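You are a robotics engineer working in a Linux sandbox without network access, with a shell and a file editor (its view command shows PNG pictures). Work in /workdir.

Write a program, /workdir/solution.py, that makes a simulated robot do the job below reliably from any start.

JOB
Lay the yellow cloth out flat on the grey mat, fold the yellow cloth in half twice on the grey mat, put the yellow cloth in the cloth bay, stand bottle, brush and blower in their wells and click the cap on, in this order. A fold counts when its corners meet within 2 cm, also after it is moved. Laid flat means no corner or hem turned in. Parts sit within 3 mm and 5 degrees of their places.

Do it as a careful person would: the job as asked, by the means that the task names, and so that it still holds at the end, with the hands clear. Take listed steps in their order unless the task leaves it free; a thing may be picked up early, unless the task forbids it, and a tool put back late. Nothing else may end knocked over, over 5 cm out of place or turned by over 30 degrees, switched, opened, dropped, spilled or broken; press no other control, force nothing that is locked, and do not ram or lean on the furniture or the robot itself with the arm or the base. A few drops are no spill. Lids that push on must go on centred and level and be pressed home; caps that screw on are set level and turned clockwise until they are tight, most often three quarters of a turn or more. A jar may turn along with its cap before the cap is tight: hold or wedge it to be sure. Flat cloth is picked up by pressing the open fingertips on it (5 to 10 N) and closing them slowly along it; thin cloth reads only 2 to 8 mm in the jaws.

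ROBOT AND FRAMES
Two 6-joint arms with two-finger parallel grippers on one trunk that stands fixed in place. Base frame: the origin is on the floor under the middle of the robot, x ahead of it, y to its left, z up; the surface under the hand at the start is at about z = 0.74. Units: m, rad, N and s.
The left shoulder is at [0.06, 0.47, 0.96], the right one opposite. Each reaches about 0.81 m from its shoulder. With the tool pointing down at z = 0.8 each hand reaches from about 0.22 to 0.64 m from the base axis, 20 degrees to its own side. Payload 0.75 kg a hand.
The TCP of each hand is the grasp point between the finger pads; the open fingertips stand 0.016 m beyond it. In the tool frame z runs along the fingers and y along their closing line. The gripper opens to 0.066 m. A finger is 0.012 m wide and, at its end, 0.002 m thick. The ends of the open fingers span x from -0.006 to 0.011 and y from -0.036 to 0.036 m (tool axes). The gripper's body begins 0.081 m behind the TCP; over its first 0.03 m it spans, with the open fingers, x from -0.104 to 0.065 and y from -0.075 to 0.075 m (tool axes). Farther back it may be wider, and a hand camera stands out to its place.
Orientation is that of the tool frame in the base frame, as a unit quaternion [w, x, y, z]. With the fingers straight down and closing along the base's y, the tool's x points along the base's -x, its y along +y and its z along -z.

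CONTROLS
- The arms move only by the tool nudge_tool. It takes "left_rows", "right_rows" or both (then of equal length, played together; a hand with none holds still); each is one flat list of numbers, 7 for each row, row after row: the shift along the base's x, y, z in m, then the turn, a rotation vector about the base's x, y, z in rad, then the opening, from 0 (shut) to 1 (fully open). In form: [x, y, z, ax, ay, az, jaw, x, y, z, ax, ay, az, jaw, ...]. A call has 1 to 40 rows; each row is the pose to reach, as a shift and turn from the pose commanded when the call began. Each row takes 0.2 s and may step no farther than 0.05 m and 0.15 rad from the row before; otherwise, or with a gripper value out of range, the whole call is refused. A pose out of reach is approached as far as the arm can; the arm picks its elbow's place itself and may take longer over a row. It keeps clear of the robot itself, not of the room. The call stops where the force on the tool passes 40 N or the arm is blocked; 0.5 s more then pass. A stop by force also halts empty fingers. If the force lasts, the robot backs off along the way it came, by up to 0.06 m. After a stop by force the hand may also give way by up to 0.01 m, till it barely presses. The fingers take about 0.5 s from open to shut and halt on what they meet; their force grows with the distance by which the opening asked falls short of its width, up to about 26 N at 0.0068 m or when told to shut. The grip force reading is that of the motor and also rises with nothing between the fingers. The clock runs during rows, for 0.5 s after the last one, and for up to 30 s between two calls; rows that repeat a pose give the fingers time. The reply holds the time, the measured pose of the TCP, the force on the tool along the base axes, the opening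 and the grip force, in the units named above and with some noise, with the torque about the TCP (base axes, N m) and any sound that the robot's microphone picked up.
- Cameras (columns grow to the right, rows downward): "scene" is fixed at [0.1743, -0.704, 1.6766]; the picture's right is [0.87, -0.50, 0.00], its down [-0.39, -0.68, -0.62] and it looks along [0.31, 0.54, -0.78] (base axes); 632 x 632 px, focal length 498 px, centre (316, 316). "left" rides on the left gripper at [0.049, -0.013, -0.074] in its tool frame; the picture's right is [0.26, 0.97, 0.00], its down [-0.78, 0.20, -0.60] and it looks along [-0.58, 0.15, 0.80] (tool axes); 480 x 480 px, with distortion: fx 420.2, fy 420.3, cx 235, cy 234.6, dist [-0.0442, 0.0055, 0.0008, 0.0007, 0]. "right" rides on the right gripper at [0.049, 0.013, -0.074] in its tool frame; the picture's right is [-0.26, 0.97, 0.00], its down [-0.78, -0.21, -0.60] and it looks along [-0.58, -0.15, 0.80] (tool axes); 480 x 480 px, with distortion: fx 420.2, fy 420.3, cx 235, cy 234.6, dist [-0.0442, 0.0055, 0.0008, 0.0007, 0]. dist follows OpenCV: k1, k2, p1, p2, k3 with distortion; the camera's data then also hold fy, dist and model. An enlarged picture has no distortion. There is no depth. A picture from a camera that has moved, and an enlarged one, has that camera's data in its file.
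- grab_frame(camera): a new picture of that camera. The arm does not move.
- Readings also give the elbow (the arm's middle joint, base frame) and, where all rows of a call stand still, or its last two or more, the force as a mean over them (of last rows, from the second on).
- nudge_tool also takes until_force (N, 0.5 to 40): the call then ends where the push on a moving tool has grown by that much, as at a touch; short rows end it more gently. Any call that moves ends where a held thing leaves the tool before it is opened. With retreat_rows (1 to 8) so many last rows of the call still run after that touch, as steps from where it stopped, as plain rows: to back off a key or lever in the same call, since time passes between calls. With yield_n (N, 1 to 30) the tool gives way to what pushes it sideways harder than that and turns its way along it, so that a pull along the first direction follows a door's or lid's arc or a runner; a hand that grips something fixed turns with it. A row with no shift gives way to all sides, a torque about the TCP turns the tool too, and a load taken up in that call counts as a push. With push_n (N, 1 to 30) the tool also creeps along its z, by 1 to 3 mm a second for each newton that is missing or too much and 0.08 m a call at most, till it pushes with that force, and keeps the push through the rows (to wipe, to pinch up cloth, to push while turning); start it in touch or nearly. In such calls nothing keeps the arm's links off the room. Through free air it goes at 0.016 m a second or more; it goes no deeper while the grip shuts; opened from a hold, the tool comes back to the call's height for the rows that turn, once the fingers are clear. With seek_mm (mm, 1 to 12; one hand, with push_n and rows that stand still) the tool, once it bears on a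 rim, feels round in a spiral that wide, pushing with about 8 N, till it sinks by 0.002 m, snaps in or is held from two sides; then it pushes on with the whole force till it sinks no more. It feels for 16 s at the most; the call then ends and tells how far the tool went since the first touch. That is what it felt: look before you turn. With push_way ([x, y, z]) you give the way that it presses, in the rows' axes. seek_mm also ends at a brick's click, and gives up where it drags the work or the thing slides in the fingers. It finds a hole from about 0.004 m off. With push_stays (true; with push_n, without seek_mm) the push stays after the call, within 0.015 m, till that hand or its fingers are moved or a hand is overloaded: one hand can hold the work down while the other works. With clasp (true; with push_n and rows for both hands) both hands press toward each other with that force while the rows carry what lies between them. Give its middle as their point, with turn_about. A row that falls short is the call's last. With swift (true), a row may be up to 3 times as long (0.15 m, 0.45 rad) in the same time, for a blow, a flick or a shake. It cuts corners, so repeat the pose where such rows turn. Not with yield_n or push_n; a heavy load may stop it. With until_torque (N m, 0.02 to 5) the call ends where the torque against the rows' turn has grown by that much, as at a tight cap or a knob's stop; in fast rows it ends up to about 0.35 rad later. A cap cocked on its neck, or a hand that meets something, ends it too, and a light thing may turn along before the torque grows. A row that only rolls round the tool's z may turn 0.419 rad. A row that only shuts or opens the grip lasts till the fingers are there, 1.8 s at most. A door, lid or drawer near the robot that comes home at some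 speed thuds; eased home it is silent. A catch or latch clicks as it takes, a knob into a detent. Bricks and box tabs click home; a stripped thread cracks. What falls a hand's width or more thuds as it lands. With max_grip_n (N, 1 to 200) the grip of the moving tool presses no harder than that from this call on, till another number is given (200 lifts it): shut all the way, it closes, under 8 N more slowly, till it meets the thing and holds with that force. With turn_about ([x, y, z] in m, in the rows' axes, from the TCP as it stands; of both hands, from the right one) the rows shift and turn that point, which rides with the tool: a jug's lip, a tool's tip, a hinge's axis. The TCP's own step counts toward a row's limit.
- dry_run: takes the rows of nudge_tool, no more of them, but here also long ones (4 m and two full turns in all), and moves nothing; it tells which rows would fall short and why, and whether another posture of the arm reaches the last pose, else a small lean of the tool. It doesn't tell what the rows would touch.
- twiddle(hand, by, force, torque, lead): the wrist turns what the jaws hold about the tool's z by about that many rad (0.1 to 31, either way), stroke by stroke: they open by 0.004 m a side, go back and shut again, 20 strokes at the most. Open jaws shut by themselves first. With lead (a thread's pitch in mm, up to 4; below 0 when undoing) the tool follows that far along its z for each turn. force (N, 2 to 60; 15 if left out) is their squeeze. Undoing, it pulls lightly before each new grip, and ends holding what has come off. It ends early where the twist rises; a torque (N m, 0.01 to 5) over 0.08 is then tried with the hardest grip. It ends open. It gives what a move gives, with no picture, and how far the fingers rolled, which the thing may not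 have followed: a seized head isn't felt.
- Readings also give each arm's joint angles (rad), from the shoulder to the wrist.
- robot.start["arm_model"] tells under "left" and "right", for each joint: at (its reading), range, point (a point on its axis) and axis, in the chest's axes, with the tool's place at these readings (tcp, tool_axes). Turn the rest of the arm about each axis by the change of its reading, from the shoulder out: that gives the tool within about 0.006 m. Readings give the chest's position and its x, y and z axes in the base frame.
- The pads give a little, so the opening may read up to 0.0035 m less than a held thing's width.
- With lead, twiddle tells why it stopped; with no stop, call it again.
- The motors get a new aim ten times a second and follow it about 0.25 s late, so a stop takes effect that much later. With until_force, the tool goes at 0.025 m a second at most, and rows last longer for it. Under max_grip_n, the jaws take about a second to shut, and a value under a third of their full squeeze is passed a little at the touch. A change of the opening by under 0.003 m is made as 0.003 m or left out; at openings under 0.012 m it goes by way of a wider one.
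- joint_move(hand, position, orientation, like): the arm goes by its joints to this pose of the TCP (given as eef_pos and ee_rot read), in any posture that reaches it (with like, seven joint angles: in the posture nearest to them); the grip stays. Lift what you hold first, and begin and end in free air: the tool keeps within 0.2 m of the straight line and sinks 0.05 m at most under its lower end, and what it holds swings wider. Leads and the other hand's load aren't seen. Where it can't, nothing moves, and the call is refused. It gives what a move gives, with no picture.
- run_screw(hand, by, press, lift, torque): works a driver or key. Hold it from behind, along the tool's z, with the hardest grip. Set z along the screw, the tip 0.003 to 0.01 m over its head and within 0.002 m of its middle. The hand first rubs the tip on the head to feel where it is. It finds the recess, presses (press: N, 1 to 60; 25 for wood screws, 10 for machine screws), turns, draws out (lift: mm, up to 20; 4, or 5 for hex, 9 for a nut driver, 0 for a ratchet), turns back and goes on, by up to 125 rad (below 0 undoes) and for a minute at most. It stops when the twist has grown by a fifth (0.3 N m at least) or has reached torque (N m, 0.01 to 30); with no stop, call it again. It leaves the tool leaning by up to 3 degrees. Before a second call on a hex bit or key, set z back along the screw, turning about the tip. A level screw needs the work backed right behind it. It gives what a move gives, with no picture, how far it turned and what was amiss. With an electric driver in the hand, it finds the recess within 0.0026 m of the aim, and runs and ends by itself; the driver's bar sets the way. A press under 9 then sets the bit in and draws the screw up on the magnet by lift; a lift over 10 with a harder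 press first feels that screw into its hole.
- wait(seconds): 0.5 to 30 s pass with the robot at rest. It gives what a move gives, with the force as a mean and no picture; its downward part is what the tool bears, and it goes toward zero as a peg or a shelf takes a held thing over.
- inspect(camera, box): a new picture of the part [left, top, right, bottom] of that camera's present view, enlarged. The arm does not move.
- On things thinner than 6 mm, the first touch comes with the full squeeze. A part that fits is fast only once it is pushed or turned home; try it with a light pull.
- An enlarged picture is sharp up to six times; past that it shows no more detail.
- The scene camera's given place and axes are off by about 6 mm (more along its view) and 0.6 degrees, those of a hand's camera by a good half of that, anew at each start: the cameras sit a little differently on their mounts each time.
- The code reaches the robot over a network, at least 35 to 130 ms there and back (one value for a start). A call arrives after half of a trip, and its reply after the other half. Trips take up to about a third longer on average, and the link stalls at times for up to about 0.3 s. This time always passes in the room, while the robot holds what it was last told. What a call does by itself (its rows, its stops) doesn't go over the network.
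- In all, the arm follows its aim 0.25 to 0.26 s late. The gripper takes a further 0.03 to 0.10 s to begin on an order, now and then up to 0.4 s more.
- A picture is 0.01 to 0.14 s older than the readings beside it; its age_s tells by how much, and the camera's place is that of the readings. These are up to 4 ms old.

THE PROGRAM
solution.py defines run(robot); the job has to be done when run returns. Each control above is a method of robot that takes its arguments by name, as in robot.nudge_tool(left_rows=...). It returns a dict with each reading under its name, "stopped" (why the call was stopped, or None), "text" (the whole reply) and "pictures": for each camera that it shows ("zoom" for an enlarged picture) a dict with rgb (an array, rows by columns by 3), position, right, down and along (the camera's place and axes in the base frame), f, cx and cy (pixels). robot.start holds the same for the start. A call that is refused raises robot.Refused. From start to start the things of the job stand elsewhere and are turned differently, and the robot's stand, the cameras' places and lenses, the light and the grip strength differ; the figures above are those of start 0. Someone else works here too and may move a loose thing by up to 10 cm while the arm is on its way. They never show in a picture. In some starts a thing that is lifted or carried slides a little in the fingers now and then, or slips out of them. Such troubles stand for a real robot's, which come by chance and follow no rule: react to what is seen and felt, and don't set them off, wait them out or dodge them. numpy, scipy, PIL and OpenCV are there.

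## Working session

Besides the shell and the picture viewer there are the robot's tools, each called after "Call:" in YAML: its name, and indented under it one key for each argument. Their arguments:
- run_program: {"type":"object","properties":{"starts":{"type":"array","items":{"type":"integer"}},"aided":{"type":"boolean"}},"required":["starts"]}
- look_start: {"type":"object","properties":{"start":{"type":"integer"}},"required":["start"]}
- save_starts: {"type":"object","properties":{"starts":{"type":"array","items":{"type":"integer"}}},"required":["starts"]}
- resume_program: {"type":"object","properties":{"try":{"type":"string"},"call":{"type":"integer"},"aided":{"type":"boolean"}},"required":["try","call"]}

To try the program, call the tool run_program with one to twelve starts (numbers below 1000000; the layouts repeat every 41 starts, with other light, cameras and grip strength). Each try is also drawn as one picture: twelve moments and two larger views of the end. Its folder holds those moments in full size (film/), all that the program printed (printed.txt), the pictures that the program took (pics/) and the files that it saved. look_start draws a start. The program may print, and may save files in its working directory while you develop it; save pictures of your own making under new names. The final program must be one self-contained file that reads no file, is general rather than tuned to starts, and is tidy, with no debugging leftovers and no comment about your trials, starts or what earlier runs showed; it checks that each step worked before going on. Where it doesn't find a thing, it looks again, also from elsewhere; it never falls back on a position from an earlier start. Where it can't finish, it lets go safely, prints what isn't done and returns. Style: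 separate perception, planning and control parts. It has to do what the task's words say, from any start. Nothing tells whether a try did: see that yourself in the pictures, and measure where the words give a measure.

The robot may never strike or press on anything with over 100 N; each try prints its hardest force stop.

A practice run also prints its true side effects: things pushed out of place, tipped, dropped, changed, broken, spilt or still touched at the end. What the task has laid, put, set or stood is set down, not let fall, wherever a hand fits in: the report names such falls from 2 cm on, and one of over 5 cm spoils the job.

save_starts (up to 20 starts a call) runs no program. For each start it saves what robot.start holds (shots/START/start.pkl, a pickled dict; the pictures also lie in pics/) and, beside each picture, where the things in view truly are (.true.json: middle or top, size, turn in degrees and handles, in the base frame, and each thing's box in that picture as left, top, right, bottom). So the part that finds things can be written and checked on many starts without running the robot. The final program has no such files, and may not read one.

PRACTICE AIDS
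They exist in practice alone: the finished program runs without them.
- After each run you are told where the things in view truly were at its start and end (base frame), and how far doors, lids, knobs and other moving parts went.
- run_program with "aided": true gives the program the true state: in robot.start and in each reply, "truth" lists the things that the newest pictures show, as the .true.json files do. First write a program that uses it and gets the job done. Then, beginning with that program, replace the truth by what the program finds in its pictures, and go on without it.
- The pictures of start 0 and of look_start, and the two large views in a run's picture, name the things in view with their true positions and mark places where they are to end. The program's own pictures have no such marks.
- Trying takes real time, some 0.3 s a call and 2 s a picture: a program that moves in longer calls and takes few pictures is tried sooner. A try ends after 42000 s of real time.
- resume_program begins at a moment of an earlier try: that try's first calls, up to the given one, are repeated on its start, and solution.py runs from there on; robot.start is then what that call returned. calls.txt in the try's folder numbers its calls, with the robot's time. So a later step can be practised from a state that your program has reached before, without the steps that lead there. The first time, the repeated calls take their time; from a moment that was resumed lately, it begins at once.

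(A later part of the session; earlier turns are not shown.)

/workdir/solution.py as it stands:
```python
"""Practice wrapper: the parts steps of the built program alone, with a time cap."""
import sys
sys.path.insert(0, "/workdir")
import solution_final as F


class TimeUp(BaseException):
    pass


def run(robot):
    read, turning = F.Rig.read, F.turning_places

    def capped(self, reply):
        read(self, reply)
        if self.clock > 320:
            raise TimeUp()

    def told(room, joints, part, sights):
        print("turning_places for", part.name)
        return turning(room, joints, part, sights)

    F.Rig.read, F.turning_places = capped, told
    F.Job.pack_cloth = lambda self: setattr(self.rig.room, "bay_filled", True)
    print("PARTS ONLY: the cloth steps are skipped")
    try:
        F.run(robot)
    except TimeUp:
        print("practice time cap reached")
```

Call:
run_program:
  starts: [1012,1029,1030,1037,1039,1040,1043,1047,1048,1052,1054,1055]

```text
start 1012: the program ran to its end; ended at 319 s after 217 calls; force stops 0; side effects: none; picture: runs/083_start1012/film.png
truly, at the start (base frame, m): yellow cloth middle [0.524, 0.204, 0.76], its own corners [[0.423, 0.261, 0.751], [0.447, 0.187, 0.741], [0.6, 0.089, 0.741], [0.554, 0.315, 0.741]], 26% lying open; grey mat top [0.435, -0.07, 0.74], turned -90.0 degrees; cloth bay top [0.423, -0.42, 0.752], turned -90.0 degrees; screen cleaner bottle middle [0.287, -0.295, 0.799], turned 27.0 degrees; red vent brush middle [0.279, -0.448, 0.79], turned -90.0 degrees; black dust blower middle [0.279, -0.515, 0.798], turned -90.0 degrees; blue spray cap middle [0.225, -0.373, 0.752], turned 81.0 degrees; cleaning board middle [0.417, -0.42, 0.744], turned -90.0 degrees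; blue cleaning case middle [0.452, -0.42, 0.762], turned -90.0 degrees; white lead plug middle [0.546, -0.593, 0.752], turned 0.0 degrees; grey lead plug middle [0.533, -0.653, 0.752], turned -2.0 degrees; white lead middle [0.64, -0.593, 0.751]
truly, at the end (base frame, m): yellow cloth middle [0.524, 0.204, 0.76], its own corners [[0.423, 0.261, 0.751], [0.447, 0.187, 0.741], [0.6, 0.089, 0.741], [0.554, 0.315, 0.741]], 26% lying open; grey mat top [0.435, -0.07, 0.74], turned -90.0 degrees; cloth bay top [0.423, -0.42, 0.752], turned -90.0 degrees; screen cleaner bottle middle [0.551, -0.359, 0.803], turned -5.0 degrees; red vent brush middle [0.553, -0.417, 0.794], turned -88.0 degrees; black dust blower middle [0.552, -0.477, 0.802], turned -119.0 degrees; blue spray cap middle [0.551, -0.359, 0.844], turned 35.0 degrees; cleaning board middle [0.417, -0.42, 0.744], turned -90.0 degrees; blue cleaning case middle [0.452, -0.42, 0.762], turned -90.0 degrees; white lead plug middle [0.546, -0.593, 0.752], turned 0.0 degrees; grey lead plug middle [0.533, -0.653, 0.752], turned -2.0 degrees
PARTS ONLY: the cloth steps are skipped
seating the cap: something is in the way of the fingers at the cap
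turning_places for cap
Done

start 1029: the program ran to its end; ended at 297 s after 217 calls; force stops 0; side effects: none; picture: runs/083_start1029/film.png
truly, at the start (base frame, m): yellow cloth middle [0.505, 0.271, 0.76], its own corners [[0.425, 0.334, 0.746], [0.443, 0.252, 0.741], [0.538, 0.158, 0.741], [0.524, 0.376, 0.741]], 20% lying open; grey mat top [0.485, -0.12, 0.74], turned -90.0 degrees; cloth bay top [0.473, -0.47, 0.752], turned -90.0 degrees; screen cleaner bottle middle [0.306, -0.376, 0.799], turned 45.0 degrees; red vent brush middle [0.329, -0.498, 0.79], turned -90.0 degrees; black dust blower middle [0.329, -0.565, 0.798], turned -90.0 degrees; blue spray cap middle [0.27, -0.447, 0.752], turned -90.0 degrees; cleaning board middle [0.467, -0.47, 0.744], turned -90.0 degrees; blue cleaning case middle [0.502, -0.47, 0.762], turned -90.0 degrees
truly, at the end (base frame, m): yellow cloth middle [0.505, 0.271, 0.76], its own corners [[0.425, 0.334, 0.746], [0.443, 0.252, 0.741], [0.538, 0.158, 0.741], [0.524, 0.376, 0.741]], 20% lying open; grey mat top [0.485, -0.12, 0.74], turned -90.0 degrees; cloth bay top [0.473, -0.47, 0.752], turned -90.0 degrees; screen cleaner bottle middle [0.601, -0.408, 0.803], turned 31.0 degrees; red vent brush middle [0.6, -0.465, 0.794], turned -81.0 degrees; black dust blower middle [0.6, -0.529, 0.802], turned -120.0 degrees; blue spray cap middle [0.601, -0.408, 0.844], turned -125.0 degrees; cleaning board middle [0.467, -0.47, 0.744], turned -90.0 degrees; blue cleaning case middle [0.502, -0.47, 0.762], turned -90.0 degrees
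PARTS ONLY: the cloth steps are skipped
turning_places for cap
Done

start 1030: the program ran to its end; ended at 321 s after 241 calls; force stops 0; side effects: care cap is still touched; picture: runs/083_start1030/film.png
truly, at the start (base frame, m): yellow cloth middle [0.557, 0.2, 0.76], its own corners [[0.459, 0.251, 0.748], [0.493, 0.176, 0.741], [0.633, 0.125, 0.741], [0.574, 0.313, 0.741]], 23% lying open; grey mat top [0.485, -0.12, 0.74], turned -90.0 degrees; cloth bay top [0.473, -0.47, 0.752], turned -90.0 degrees; screen cleaner bottle middle [0.288, -0.275, 0.756], turned 1.0 degrees; red vent brush middle [0.31, -0.492, 0.79], turned 47.0 degrees; black dust blower middle [0.329, -0.565, 0.798], turned -90.0 degrees; blue spray cap middle [0.415, -0.321, 0.752], turned 3.0 degrees; cleaning board middle [0.467, -0.47, 0.744], turned -90.0 degrees; blue cleaning case middle [0.502, -0.47, 0.762], turned -90.0 degrees
truly, at the end (base frame, m): yellow cloth middle [0.557, 0.2, 0.76], its own corners [[0.459, 0.251, 0.748], [0.493, 0.176, 0.741], [0.633, 0.125, 0.741], [0.574, 0.313, 0.741]], 23% lying open; grey mat top [0.485, -0.12, 0.74], turned -90.0 degrees; cloth bay top [0.473, -0.47, 0.752], turned -90.0 degrees; screen cleaner bottle middle [0.602, -0.408, 0.803], turned -143.0 degrees; red vent brush middle [0.602, -0.465, 0.794], turned 54.0 degrees; black dust blower middle [0.602, -0.527, 0.802], turned -120.0 degrees; blue spray cap middle [0.6, -0.407, 0.885], turned 45.0 degrees; blue cleaning case middle [0.502, -0.47, 0.762], turned -90.0 degrees; cleaning board middle [0.467, -0.47, 0.744], turned -90.0 degrees; white lead plug middle [0.596, -0.643, 0.752], turned 0.0 degrees; white lead middle [0.69, -0.643, 0.751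]; leaflet middle [0.789, -0.162, 0.873], turned -84.0 degrees; grey lead plug middle [0.583, -0.703, 0.752], turned -2.0 degrees; white lead plug middle [0.784, -0.643, 0.752], turned 179.0 degrees; lead board middle [0.69, -0.698, 0.744], turned -90.0 degrees; grey lead middle [0.69, -0.703, 0.751]
PARTS ONLY: the cloth steps are skipped
seating the cap: the cap does not go in
practice time cap reached

start 1037: the program ran to its end; ended at 282 s after 203 calls; force stops 0; side effects: none; picture: runs/083_start1037/film.png
truly, at the start (base frame, m): yellow cloth middle [0.496, 0.2, 0.758], its own corners [[0.406, 0.276, 0.748], [0.415, 0.19, 0.741], [0.523, 0.085, 0.742], [0.531, 0.287, 0.768]], 25% lying open; cloth bay top [0.473, -0.47, 0.752], turned -90.0 degrees; screen cleaner bottle middle [0.329, -0.436, 0.799], turned -13.0 degrees; red vent brush middle [0.329, -0.498, 0.79], turned -90.0 degrees; black dust blower middle [0.329, -0.565, 0.798], turned -90.0 degrees; blue spray cap middle [0.272, -0.353, 0.752], turned 89.0 degrees; cleaning board middle [0.467, -0.47, 0.744], turned -90.0 degrees; blue cleaning case middle [0.502, -0.47, 0.762], turned -90.0 degrees; white lead plug middle [0.596, -0.643, 0.752], turned 0.0 degrees
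truly, at the end (base frame, m): yellow cloth middle [0.496, 0.2, 0.758], its own corners [[0.406, 0.276, 0.748], [0.415, 0.19, 0.741], [0.523, 0.085, 0.742], [0.531, 0.287, 0.768]], 25% lying open; grey mat top [0.485, -0.12, 0.74], turned -90.0 degrees; cloth bay top [0.474, -0.47, 0.752], turned -90.0 degrees; screen cleaner bottle middle [0.601, -0.409, 0.803], turned -26.0 degrees; red vent brush middle [0.603, -0.465, 0.794], turned -76.0 degrees; black dust blower middle [0.601, -0.529, 0.802], turned -120.0 degrees; blue spray cap middle [0.601, -0.409, 0.844], turned 76.0 degrees; cleaning board middle [0.467, -0.47, 0.744], turned -90.0 degrees; blue cleaning case middle [0.503, -0.47, 0.762], turned -90.0 degrees
PARTS ONLY: the cloth steps are skipped
turning_places for cap
Done

start 1039: the program ran to its end; ended at 275 s after 179 calls; force stops 0; side effects: none; picture: runs/083_start1039/film.png
truly, at the start (base frame, m): yellow cloth middle [0.481, 0.189, 0.758], its own corners [[0.365, 0.205, 0.751], [0.416, 0.128, 0.744], [0.585, 0.161, 0.741], [0.435, 0.284, 0.742]], 23% lying open; grey mat top [0.485, -0.12, 0.74], turned -90.0 degrees; cloth bay top [0.473, -0.47, 0.752], turned -90.0 degrees; screen cleaner bottle middle [0.333, -0.438, 0.799], turned 14.0 degrees; red vent brush middle [0.329, -0.498, 0.79], turned -90.0 degrees; black dust blower middle [0.301, -0.596, 0.798], turned 112.0 degrees; blue spray cap middle [0.265, -0.492, 0.752], turned -93.0 degrees; cleaning board middle [0.467, -0.47, 0.744], turned -90.0 degrees; blue cleaning case middle [0.502, -0.47, 0.762], turned -90.0 degrees
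truly, at the end (base frame, m): yellow cloth middle [0.481, 0.189, 0.758], its own corners [[0.365, 0.205, 0.751], [0.416, 0.128, 0.744], [0.585, 0.161, 0.741], [0.435, 0.284, 0.742]], 23% lying open; grey mat top [0.485, -0.12, 0.74], turned -90.0 degrees; cloth bay top [0.473, -0.47, 0.752], turned -90.0 degrees; screen cleaner bottle middle [0.6, -0.407, 0.803], turned 1.0 degrees; red vent brush middle [0.601, -0.466, 0.794], turned -135.0 degrees; black dust blower middle [0.602, -0.527, 0.802], turned 97.0 degrees; blue spray cap middle [0.6, -0.407, 0.844], turned 77.0 degrees; cleaning board middle [0.467, -0.47, 0.744], turned -90.0 degrees; blue cleaning case middle [0.502, -0.47, 0.762], turned -90.0 degrees
PARTS ONLY: the cloth steps are skipped
turning_places for cap
Done

start 1040: the program ran to its end; ended at 262 s after 175 calls; force stops 0; side effects: none; picture: runs/083_start1040/film.png
truly, at the start (base frame, m): yellow cloth middle [0.459, 0.2, 0.763], its own corners [[0.373, 0.247, 0.742], [0.411, 0.175, 0.741], [0.524, 0.122, 0.752], [0.452, 0.313, 0.741]], 20% lying open; grey mat top [0.485, -0.12, 0.74], turned -90.0 degrees; cloth bay top [0.473, -0.47, 0.752], turned -90.0 degrees; screen cleaner bottle middle [0.308, -0.585, 0.799], turned 115.0 degrees; red vent brush middle [0.463, -0.297, 0.75], turned 164.0 degrees; black dust blower middle [0.327, -0.503, 0.798], turned -37.0 degrees; blue spray cap middle [0.365, -0.625, 0.752], turned 176.0 degrees; cleaning board middle [0.467, -0.47, 0.744], turned -90.0 degrees; blue cleaning case middle [0.502, -0.47, 0.762], turned -90.0 degrees
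truly, at the end (base frame, m): yellow cloth middle [0.459, 0.2, 0.763], its own corners [[0.373, 0.247, 0.742], [0.411, 0.175, 0.741], [0.524, 0.122, 0.752], [0.452, 0.313, 0.741]], 20% lying open; grey mat top [0.485, -0.12, 0.74], turned -90.0 degrees; cloth bay top [0.472, -0.47, 0.752], turned -90.0 degrees; screen cleaner bottle middle [0.6, -0.407, 0.803], turned 129.0 degrees; red vent brush middle [0.599, -0.465, 0.794], turned -3.0 degrees; black dust blower middle [0.599, -0.529, 0.802], turned -70.0 degrees; blue spray cap middle [0.6, -0.407, 0.844], turned -16.0 degrees; cleaning board middle [0.467, -0.47, 0.744], turned -90.0 degrees; blue cleaning case middle [0.501, -0.47, 0.762], turned -90.0 degrees
PARTS ONLY: the cloth steps are skipped
Done

start 1043: the program ran to its end; ended at 236 s after 176 calls; force stops 0; side effects: none; picture: runs/083_start1043/film.png
truly, at the start (base frame, m): yellow cloth middle [0.57, 0.222, 0.758], its own corners [[0.458, 0.224, 0.744], [0.518, 0.15, 0.741], [0.681, 0.196, 0.743], [0.528, 0.318, 0.741]], 22% lying open; grey mat top [0.485, -0.12, 0.74], turned -90.0 degrees; cloth bay top [0.473, -0.47, 0.752], turned -90.0 degrees; screen cleaner bottle middle [0.306, -0.429, 0.799], turned -76.0 degrees; red vent brush middle [0.299, -0.486, 0.79], turned -75.0 degrees; black dust blower middle [0.307, -0.585, 0.798], turned -126.0 degrees; blue spray cap middle [0.405, -0.323, 0.752], turned -177.0 degrees; cleaning board middle [0.467, -0.47, 0.744], turned -90.0 degrees; blue cleaning case middle [0.502, -0.47, 0.762], turned -90.0 degrees
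truly, at the end (base frame, m): yellow cloth middle [0.57, 0.222, 0.758], its own corners [[0.458, 0.224, 0.744], [0.518, 0.15, 0.741], [0.681, 0.196, 0.743], [0.528, 0.318, 0.741]], 22% lying open; grey mat top [0.485, -0.12, 0.74], turned -90.0 degrees; cloth bay top [0.474, -0.47, 0.752], turned -90.0 degrees; screen cleaner bottle middle [0.602, -0.407, 0.803], turned -94.0 degrees; red vent brush middle [0.603, -0.464, 0.794], turned -119.0 degrees; black dust blower middle [0.601, -0.528, 0.802], turned -156.0 degrees; blue spray cap middle [0.602, -0.407, 0.844], turned 149.0 degrees; cleaning board middle [0.467, -0.47, 0.744], turned -90.0 degrees; blue cleaning case middle [0.503, -0.47, 0.762], turned -90.0 degrees
PARTS ONLY: the cloth steps are skipped
Done

start 1047: the program ran to its end; ended at 299 s after 216 calls; force stops 0; side effects: none; picture: runs/083_start1047/film.png
truly, at the start (base frame, m): yellow cloth middle [0.448, 0.125, 0.761], its own corners [[0.377, 0.207, 0.746], [0.378, 0.127, 0.741], [0.451, -0.001, 0.742], [0.471, 0.217, 0.741]], 21% lying open; grey mat top [0.485, -0.17, 0.74], turned -90.0 degrees; cloth bay top [0.473, -0.52, 0.752], turned -90.0 degrees; screen cleaner bottle middle [0.323, -0.393, 0.799], turned 81.0 degrees; red vent brush middle [0.337, -0.538, 0.79], turned -139.0 degrees; black dust blower middle [0.307, -0.469, 0.798], turned 10.0 degrees; blue spray cap middle [0.379, -0.373, 0.752], turned 179.0 degrees; cleaning board middle [0.467, -0.52, 0.744], turned -90.0 degrees; blue cleaning case middle [0.502, -0.52, 0.762], turned -90.0 degrees
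truly, at the end (base frame, m): yellow cloth middle [0.448, 0.125, 0.761], its own corners [[0.377, 0.207, 0.746], [0.378, 0.127, 0.741], [0.451, -0.001, 0.742], [0.471, 0.217, 0.741]], 21% lying open; grey mat top [0.485, -0.17, 0.74], turned -90.0 degrees; cloth bay top [0.473, -0.52, 0.752], turned -90.0 degrees; screen cleaner bottle middle [0.601, -0.457, 0.803], turned 68.0 degrees; red vent brush middle [0.601, -0.515, 0.794], turned -169.0 degrees; black dust blower middle [0.6, -0.579, 0.802], turned -8.0 degrees; blue spray cap middle [0.601, -0.457, 0.844], turned -38.0 degrees; cleaning board middle [0.467, -0.52, 0.744], turned -90.0 degrees; blue cleaning case middle [0.502, -0.52, 0.762], turned -90.0 degrees
PARTS ONLY: the cloth steps are skipped
Done

start 1048: the program ran to its end; ended at 303 s after 218 calls; force stops 0; side effects: none; picture: runs/083_start1048/film.png
truly, at the start (base frame, m): yellow cloth middle [0.543, 0.233, 0.76], its own corners [[0.429, 0.237, 0.753], [0.49, 0.188, 0.741], [0.637, 0.205, 0.741], [0.508, 0.329, 0.741]], 23% lying open; grey mat top [0.485, -0.12, 0.74], turned -90.0 degrees; cloth bay top [0.473, -0.47, 0.752], turned -90.0 degrees; screen cleaner bottle middle [0.329, -0.375, 0.799], turned -90.0 degrees; red vent brush middle [0.322, -0.521, 0.79], turned 96.0 degrees; black dust blower middle [0.302, -0.579, 0.798], turned -26.0 degrees; blue spray cap middle [0.281, -0.429, 0.752], turned 93.0 degrees; blue cleaning case middle [0.502, -0.47, 0.762], turned -90.0 degrees; cleaning board middle [0.467, -0.47, 0.744], turned -90.0 degrees; white lead plug middle [0.596, -0.643, 0.752], turned 0.0 degrees; white lead middle [0.69, -0.643, 0.751]; leaflet middle [0.836, -0.132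, 0.873], turned -109.0 degrees
truly, at the end (base frame, m): yellow cloth middle [0.543, 0.233, 0.76], its own corners [[0.429, 0.237, 0.753], [0.49, 0.188, 0.741], [0.637, 0.205, 0.741], [0.508, 0.329, 0.741]], 23% lying open; grey mat top [0.485, -0.12, 0.74], turned -90.0 degrees; cloth bay top [0.473, -0.47, 0.752], turned -90.0 degrees; screen cleaner bottle middle [0.601, -0.408, 0.803], turned -90.0 degrees; red vent brush middle [0.601, -0.467, 0.794], turned 112.0 degrees; black dust blower middle [0.603, -0.527, 0.802], turned -40.0 degrees; blue spray cap middle [0.601, -0.408, 0.844], turned -53.0 degrees; cleaning board middle [0.467, -0.47, 0.744], turned -90.0 degrees; blue cleaning case middle [0.502, -0.47, 0.762], turned -90.0 degrees
PARTS ONLY: the cloth steps are skipped
turning_places for cap
Done

start 1052: the program ran to its end; ended at 253 s after 183 calls; force stops 0; side effects: none; picture: runs/083_start1052/film.png
truly, at the start (base frame, m): yellow cloth middle [0.416, 0.137, 0.76], its own corners [[0.313, 0.194, 0.754], [0.356, 0.112, 0.741], [0.493, 0.058, 0.741], [0.436, 0.239, 0.741]], 22% lying open; grey mat top [0.435, -0.17, 0.74], turned -90.0 degrees; cloth bay top [0.423, -0.52, 0.752], turned -90.0 degrees; screen cleaner bottle middle [0.283, -0.326, 0.756], turned 179.0 degrees; red vent brush middle [0.292, -0.466, 0.79], turned -139.0 degrees; black dust blower middle [0.279, -0.615, 0.798], turned -90.0 degrees; blue spray cap middle [0.366, -0.366, 0.752], turned 175.0 degrees; blue cleaning case middle [0.452, -0.52, 0.762], turned -90.0 degrees; cleaning board middle [0.417, -0.52, 0.744], turned -90.0 degrees; leaflet middle [0.712, -0.269, 0.873], turned -88.0 degrees; white lead plug middle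 [0.546, -0.693, 0.752], turned 0.0 degrees; grey lead plug middle [0.533, -0.753, 0.752], turned -2.0 degrees; white lead middle [0.64, -0.693, 0.751]
truly, at the end (base frame, m): yellow cloth middle [0.416, 0.137, 0.76], its own corners [[0.313, 0.194, 0.754], [0.356, 0.112, 0.741], [0.493, 0.058, 0.741], [0.436, 0.239, 0.741]], 22% lying open; grey mat top [0.435, -0.17, 0.74], turned -90.0 degrees; cloth bay top [0.423, -0.52, 0.752], turned -90.0 degrees; screen cleaner bottle middle [0.551, -0.457, 0.803], turned -159.0 degrees; red vent brush middle [0.551, -0.516, 0.794], turned 175.0 degrees; black dust blower middle [0.552, -0.579, 0.802], turned -105.0 degrees; blue spray cap middle [0.551, -0.457, 0.844], turned -88.0 degrees; cleaning board middle [0.417, -0.52, 0.744], turned -90.0 degrees; blue cleaning case middle [0.452, -0.52, 0.762], turned -90.0 degrees
PARTS ONLY: the cloth steps are skipped
Done

start 1054: the program ran to its end; ended at 321 s after 220 calls; force stops 0; side effects: none; picture: runs/083_start1054/film.png
truly, at the start (base frame, m): yellow cloth middle [0.511, 0.185, 0.762], its own corners [[0.412, 0.22, 0.745], [0.441, 0.128, 0.741], [0.577, 0.077, 0.741], [0.485, 0.276, 0.741]], 21% lying open; cloth bay top [0.473, -0.52, 0.752], turned -90.0 degrees; screen cleaner bottle middle [0.356, -0.315, 0.756], turned 180.0 degrees; red vent brush middle [0.315, -0.525, 0.79], turned 44.0 degrees; black dust blower middle [0.325, -0.45, 0.798], turned -25.0 degrees; blue spray cap middle [0.404, -0.676, 0.752], turned -174.0 degrees; cleaning board middle [0.467, -0.52, 0.744], turned -90.0 degrees; blue cleaning case middle [0.502, -0.52, 0.762], turned -90.0 degrees
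truly, at the end (base frame, m): yellow cloth middle [0.511, 0.185, 0.762], its own corners [[0.412, 0.22, 0.745], [0.441, 0.128, 0.741], [0.577, 0.077, 0.741], [0.485, 0.276, 0.741]], 21% lying open; grey mat top [0.485, -0.17, 0.74], turned -90.0 degrees; cloth bay top [0.473, -0.52, 0.752], turned -90.0 degrees; screen cleaner bottle middle [0.602, -0.458, 0.803], turned 170.0 degrees; red vent brush middle [0.6, -0.515, 0.794], turned 2.0 degrees; black dust blower middle [0.602, -0.579, 0.802], turned -70.0 degrees; blue spray cap middle [0.602, -0.458, 0.845], turned 45.0 degrees; blue cleaning case middle [0.502, -0.52, 0.762], turned -90.0 degrees; cleaning board middle [0.467, -0.52, 0.744], turned -90.0 degrees; white lead plug middle [0.596, -0.693, 0.752], turned 0.0 degrees; white lead middle [0.69, -0.693, 0.751]; white lead plug middle [0.784, -0.693, 0.752], turned 179.0 degrees; grey lead plug middle [0.583, -0.753, 0.752], turned -2.0 degrees; lead board middle [0.69, -0.748, 0.744], turned -90.0 degrees; grey lead middle [0.69, -0.753, 0.751]; leaflet middle [0.817, -0.187, 0.873], turned -105.0 degrees
PARTS ONLY: the cloth steps are skipped
clearing the way: the bottle has slipped out
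practice time cap reached

start 1055: the program ran to its end; ended at 317 s after 247 calls; force stops 0; side effects: none; picture: runs/083_start1055/film.png
truly, at the start (base frame, m): yellow cloth middle [0.537, 0.148, 0.759], its own corners [[0.438, 0.211, 0.749], [0.451, 0.118, 0.741], [0.612, 0.045, 0.741], [0.544, 0.25, 0.753]], 24% lying open; grey mat top [0.485, -0.12, 0.74], turned -90.0 degrees; cloth bay top [0.473, -0.47, 0.752], turned -90.0 degrees; screen cleaner bottle middle [0.396, -0.263, 0.756], turned 3.0 degrees; red vent brush middle [0.322, -0.468, 0.79], turned -177.0 degrees; black dust blower middle [0.306, -0.554, 0.798], turned 35.0 degrees; blue spray cap middle [0.333, -0.311, 0.752], turned 6.0 degrees; cleaning board middle [0.467, -0.47, 0.744], turned -90.0 degrees; blue cleaning case middle [0.502, -0.47, 0.762], turned -90.0 degrees
truly, at the end (base frame, m): yellow cloth middle [0.537, 0.148, 0.759], its own corners [[0.438, 0.211, 0.749], [0.451, 0.118, 0.741], [0.612, 0.045, 0.741], [0.544, 0.25, 0.753]], 24% lying open; grey mat top [0.485, -0.12, 0.74], turned -90.0 degrees; cloth bay top [0.473, -0.47, 0.752], turned -90.0 degrees; screen cleaner bottle middle [0.6, -0.407, 0.803], turned 0.0 degrees; red vent brush middle [0.6, -0.466, 0.794], turned -132.0 degrees; black dust blower middle [0.601, -0.529, 0.802], turned 7.0 degrees; blue spray cap middle [0.6, -0.407, 0.844], turned -24.0 degrees; cleaning board middle [0.467, -0.47, 0.744], turned -90.0 degrees; blue cleaning case middle [0.502, -0.47, 0.762], turned -90.0 degrees
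PARTS ONLY: the cloth steps are skipped
seating the cap: the cap does not go in
Done
```

```bash
cd /workdir; cp solution_final.py solution.py; python -m py_compile solution.py && wc -l solution.py; grep -n "CLOTH_TIME =\|REFOLD_TIME =" solution.py; for s in 1012 1030 1054 1055; do echo == $s; cat runs/083_start$s/printed.txt; tail -2 runs/083_start$s/calls.txt; done; grep -n "open(\|pickle\|np.load\|imread\|imwrite\|truth\|savez\|import " solution.py
```

```text
3422 solution.py
3325:    CLOTH_TIME = 4500  # s; after that the cloth is given up
3326:    REFOLD_TIME = 3800  # s; after that a doubtful fold is let stand
== 1012
PARTS ONLY: the cloth steps are skipped
seating the cap: something is in the way of the fingers at the cap
turning_places for cap
Done
216 313.5 s grab_frame
217 319.3 s nudge_tool
== 1030
PARTS ONLY: the cloth steps are skipped
seating the cap: the cap does not go in
practice time cap reached
240 319.4 s grab_frame
241 321.2 s nudge_tool
== 1054
PARTS ONLY: the cloth steps are skipped
clearing the way: the bottle has slipped out
practice time cap reached
219 319.8 s nudge_tool
220 320.8 s nudge_tool
== 1055
PARTS ONLY: the cloth steps are skipped
seating the cap: the cap does not go in
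Done
246 313.8 s grab_frame
247 317.0 s nudge_tool
7:from contextlib import suppress
8:from copy import copy
9:from itertools import cycle, islice, permutations, product, tee
11:import cv2
12:import numpy as np
13:from scipy import ndimage
14:from scipy.optimize import least_squares
15:from scipy.spatial.transform import Rotation
```

View /workdir/runs/083_start1054/film.png

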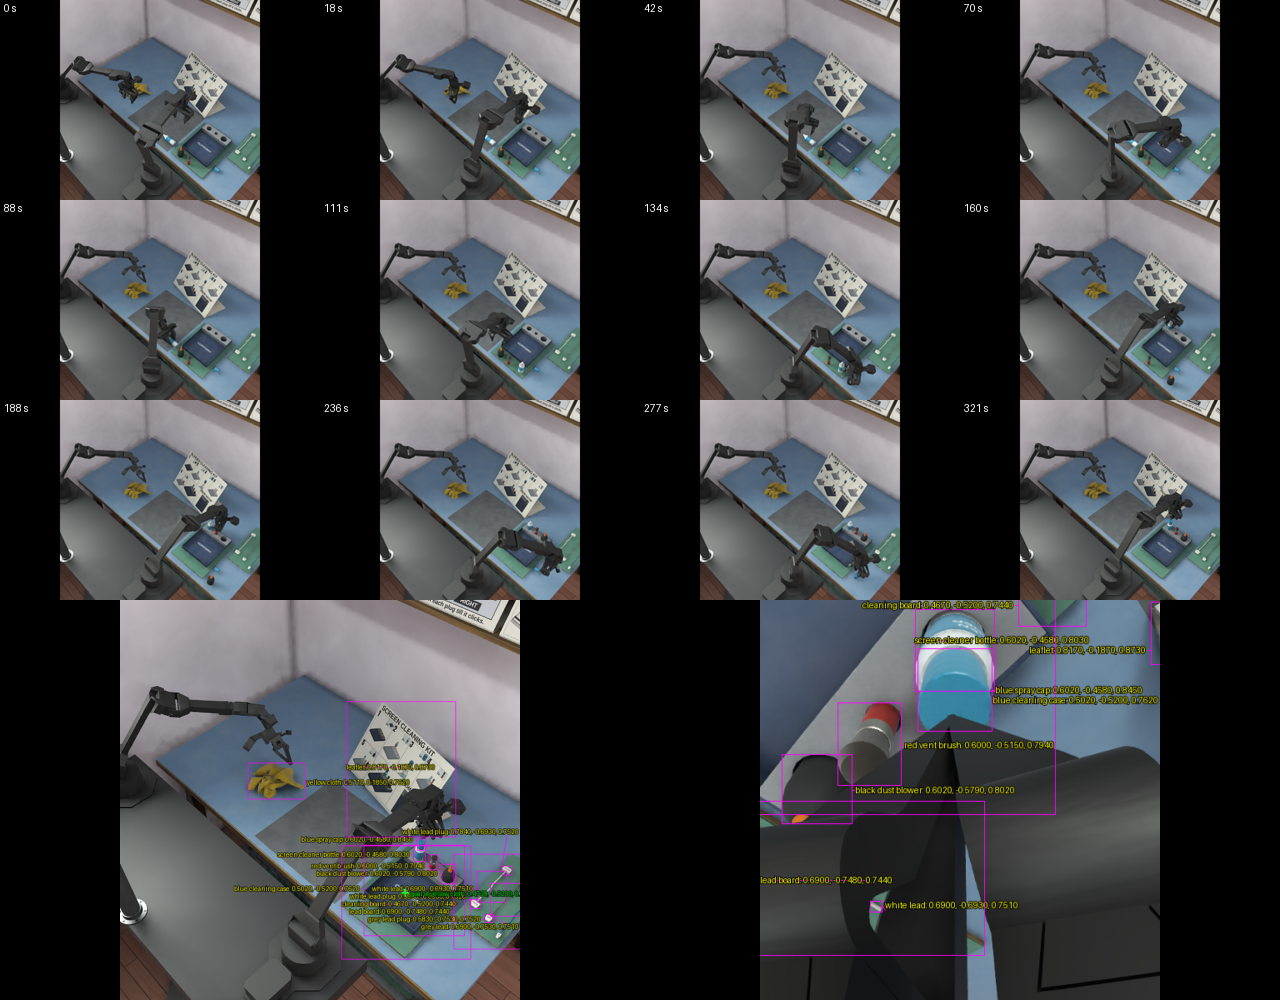

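```bash
cd /workdir; diff solution_082.py solution.py; echo ---; grep -niE "#.*(trial|earlier run|start [0-9]|debug|todo|tried)" solution.py | head; python -m pyflakes solution.py 2>&1 | head -5; cd dev; (timeout 200 python t_new.py 081_start333 2>&1 | tail -5 | cut -c1-160) & (timeout 200 python t_job.py 080_start314 2>&1 | tail -5 | cut -c1-160); wait; cd ..; cmp solution.py solution_final.py && echo "final in place"
```

```text
2105a2106,2114
> def turning_places(room, joints, part, sights):
>     """Other places for a part to lie at; first those from which a grip can stand it up."""
>     yaws = tuple(bearing(room.calibration.case.r[:, 0]) + np.array([-0.5, -0.25, 0.0, 0.25, 0.5]) * np.pi)
>     places = [place for place in parking_places(room, part, sights, yaws)[:25]
>               if norm(place.middle - part.middle) > 0.015 or place.axis @ part.axis < 0.9]
>     promising = (place for place in places if plan_move(room, joints, place, parking_places(room, place, sights)[:8]))
>     return list(islice(promising, 6)) + places
> 
> 
3162d3170
<         yaws = tuple(bearing(self.calibration.case.r[:, 0]) + np.array([0.5, -0.5, 0.25, -0.25, 0.0]) * np.pi)
3164c3172
<                 or self.move(part, parking_places(self.room, part, self.overview, yaws)[:20])):
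---
>                 or self.move(part, turning_places(self.room, self.rig.joints, part, self.overview))):
3317,3318c3325,3326
<     CLOTH_TIME = 1500  # s; after that the cloth is given up
<     REFOLD_TIME = 1000  # s; after that a doubtful fold is let stand
---
>     CLOTH_TIME = 4500  # s; after that the cloth is given up
>     REFOLD_TIME = 3800  # s; after that a doubtful fold is let stand
---
python3.13: No module named pyflakes
2 False 62
166 s: the cloth in the bay looks 10 mm from even
3 True 4
169 s: the cloth in the bay looks 13 mm from even
3 True 3
tidy False 28 turned False ahead False opp False
[]
tidy True 4 turned False ahead False opp False
64 s: the cloth in the bay looks 26 mm from even
bay Failed no second corner is in reach ['check_bay', 'check_fold', 'shake_out', 'spread_once', 'take_from_heap'] 39
final in place
```

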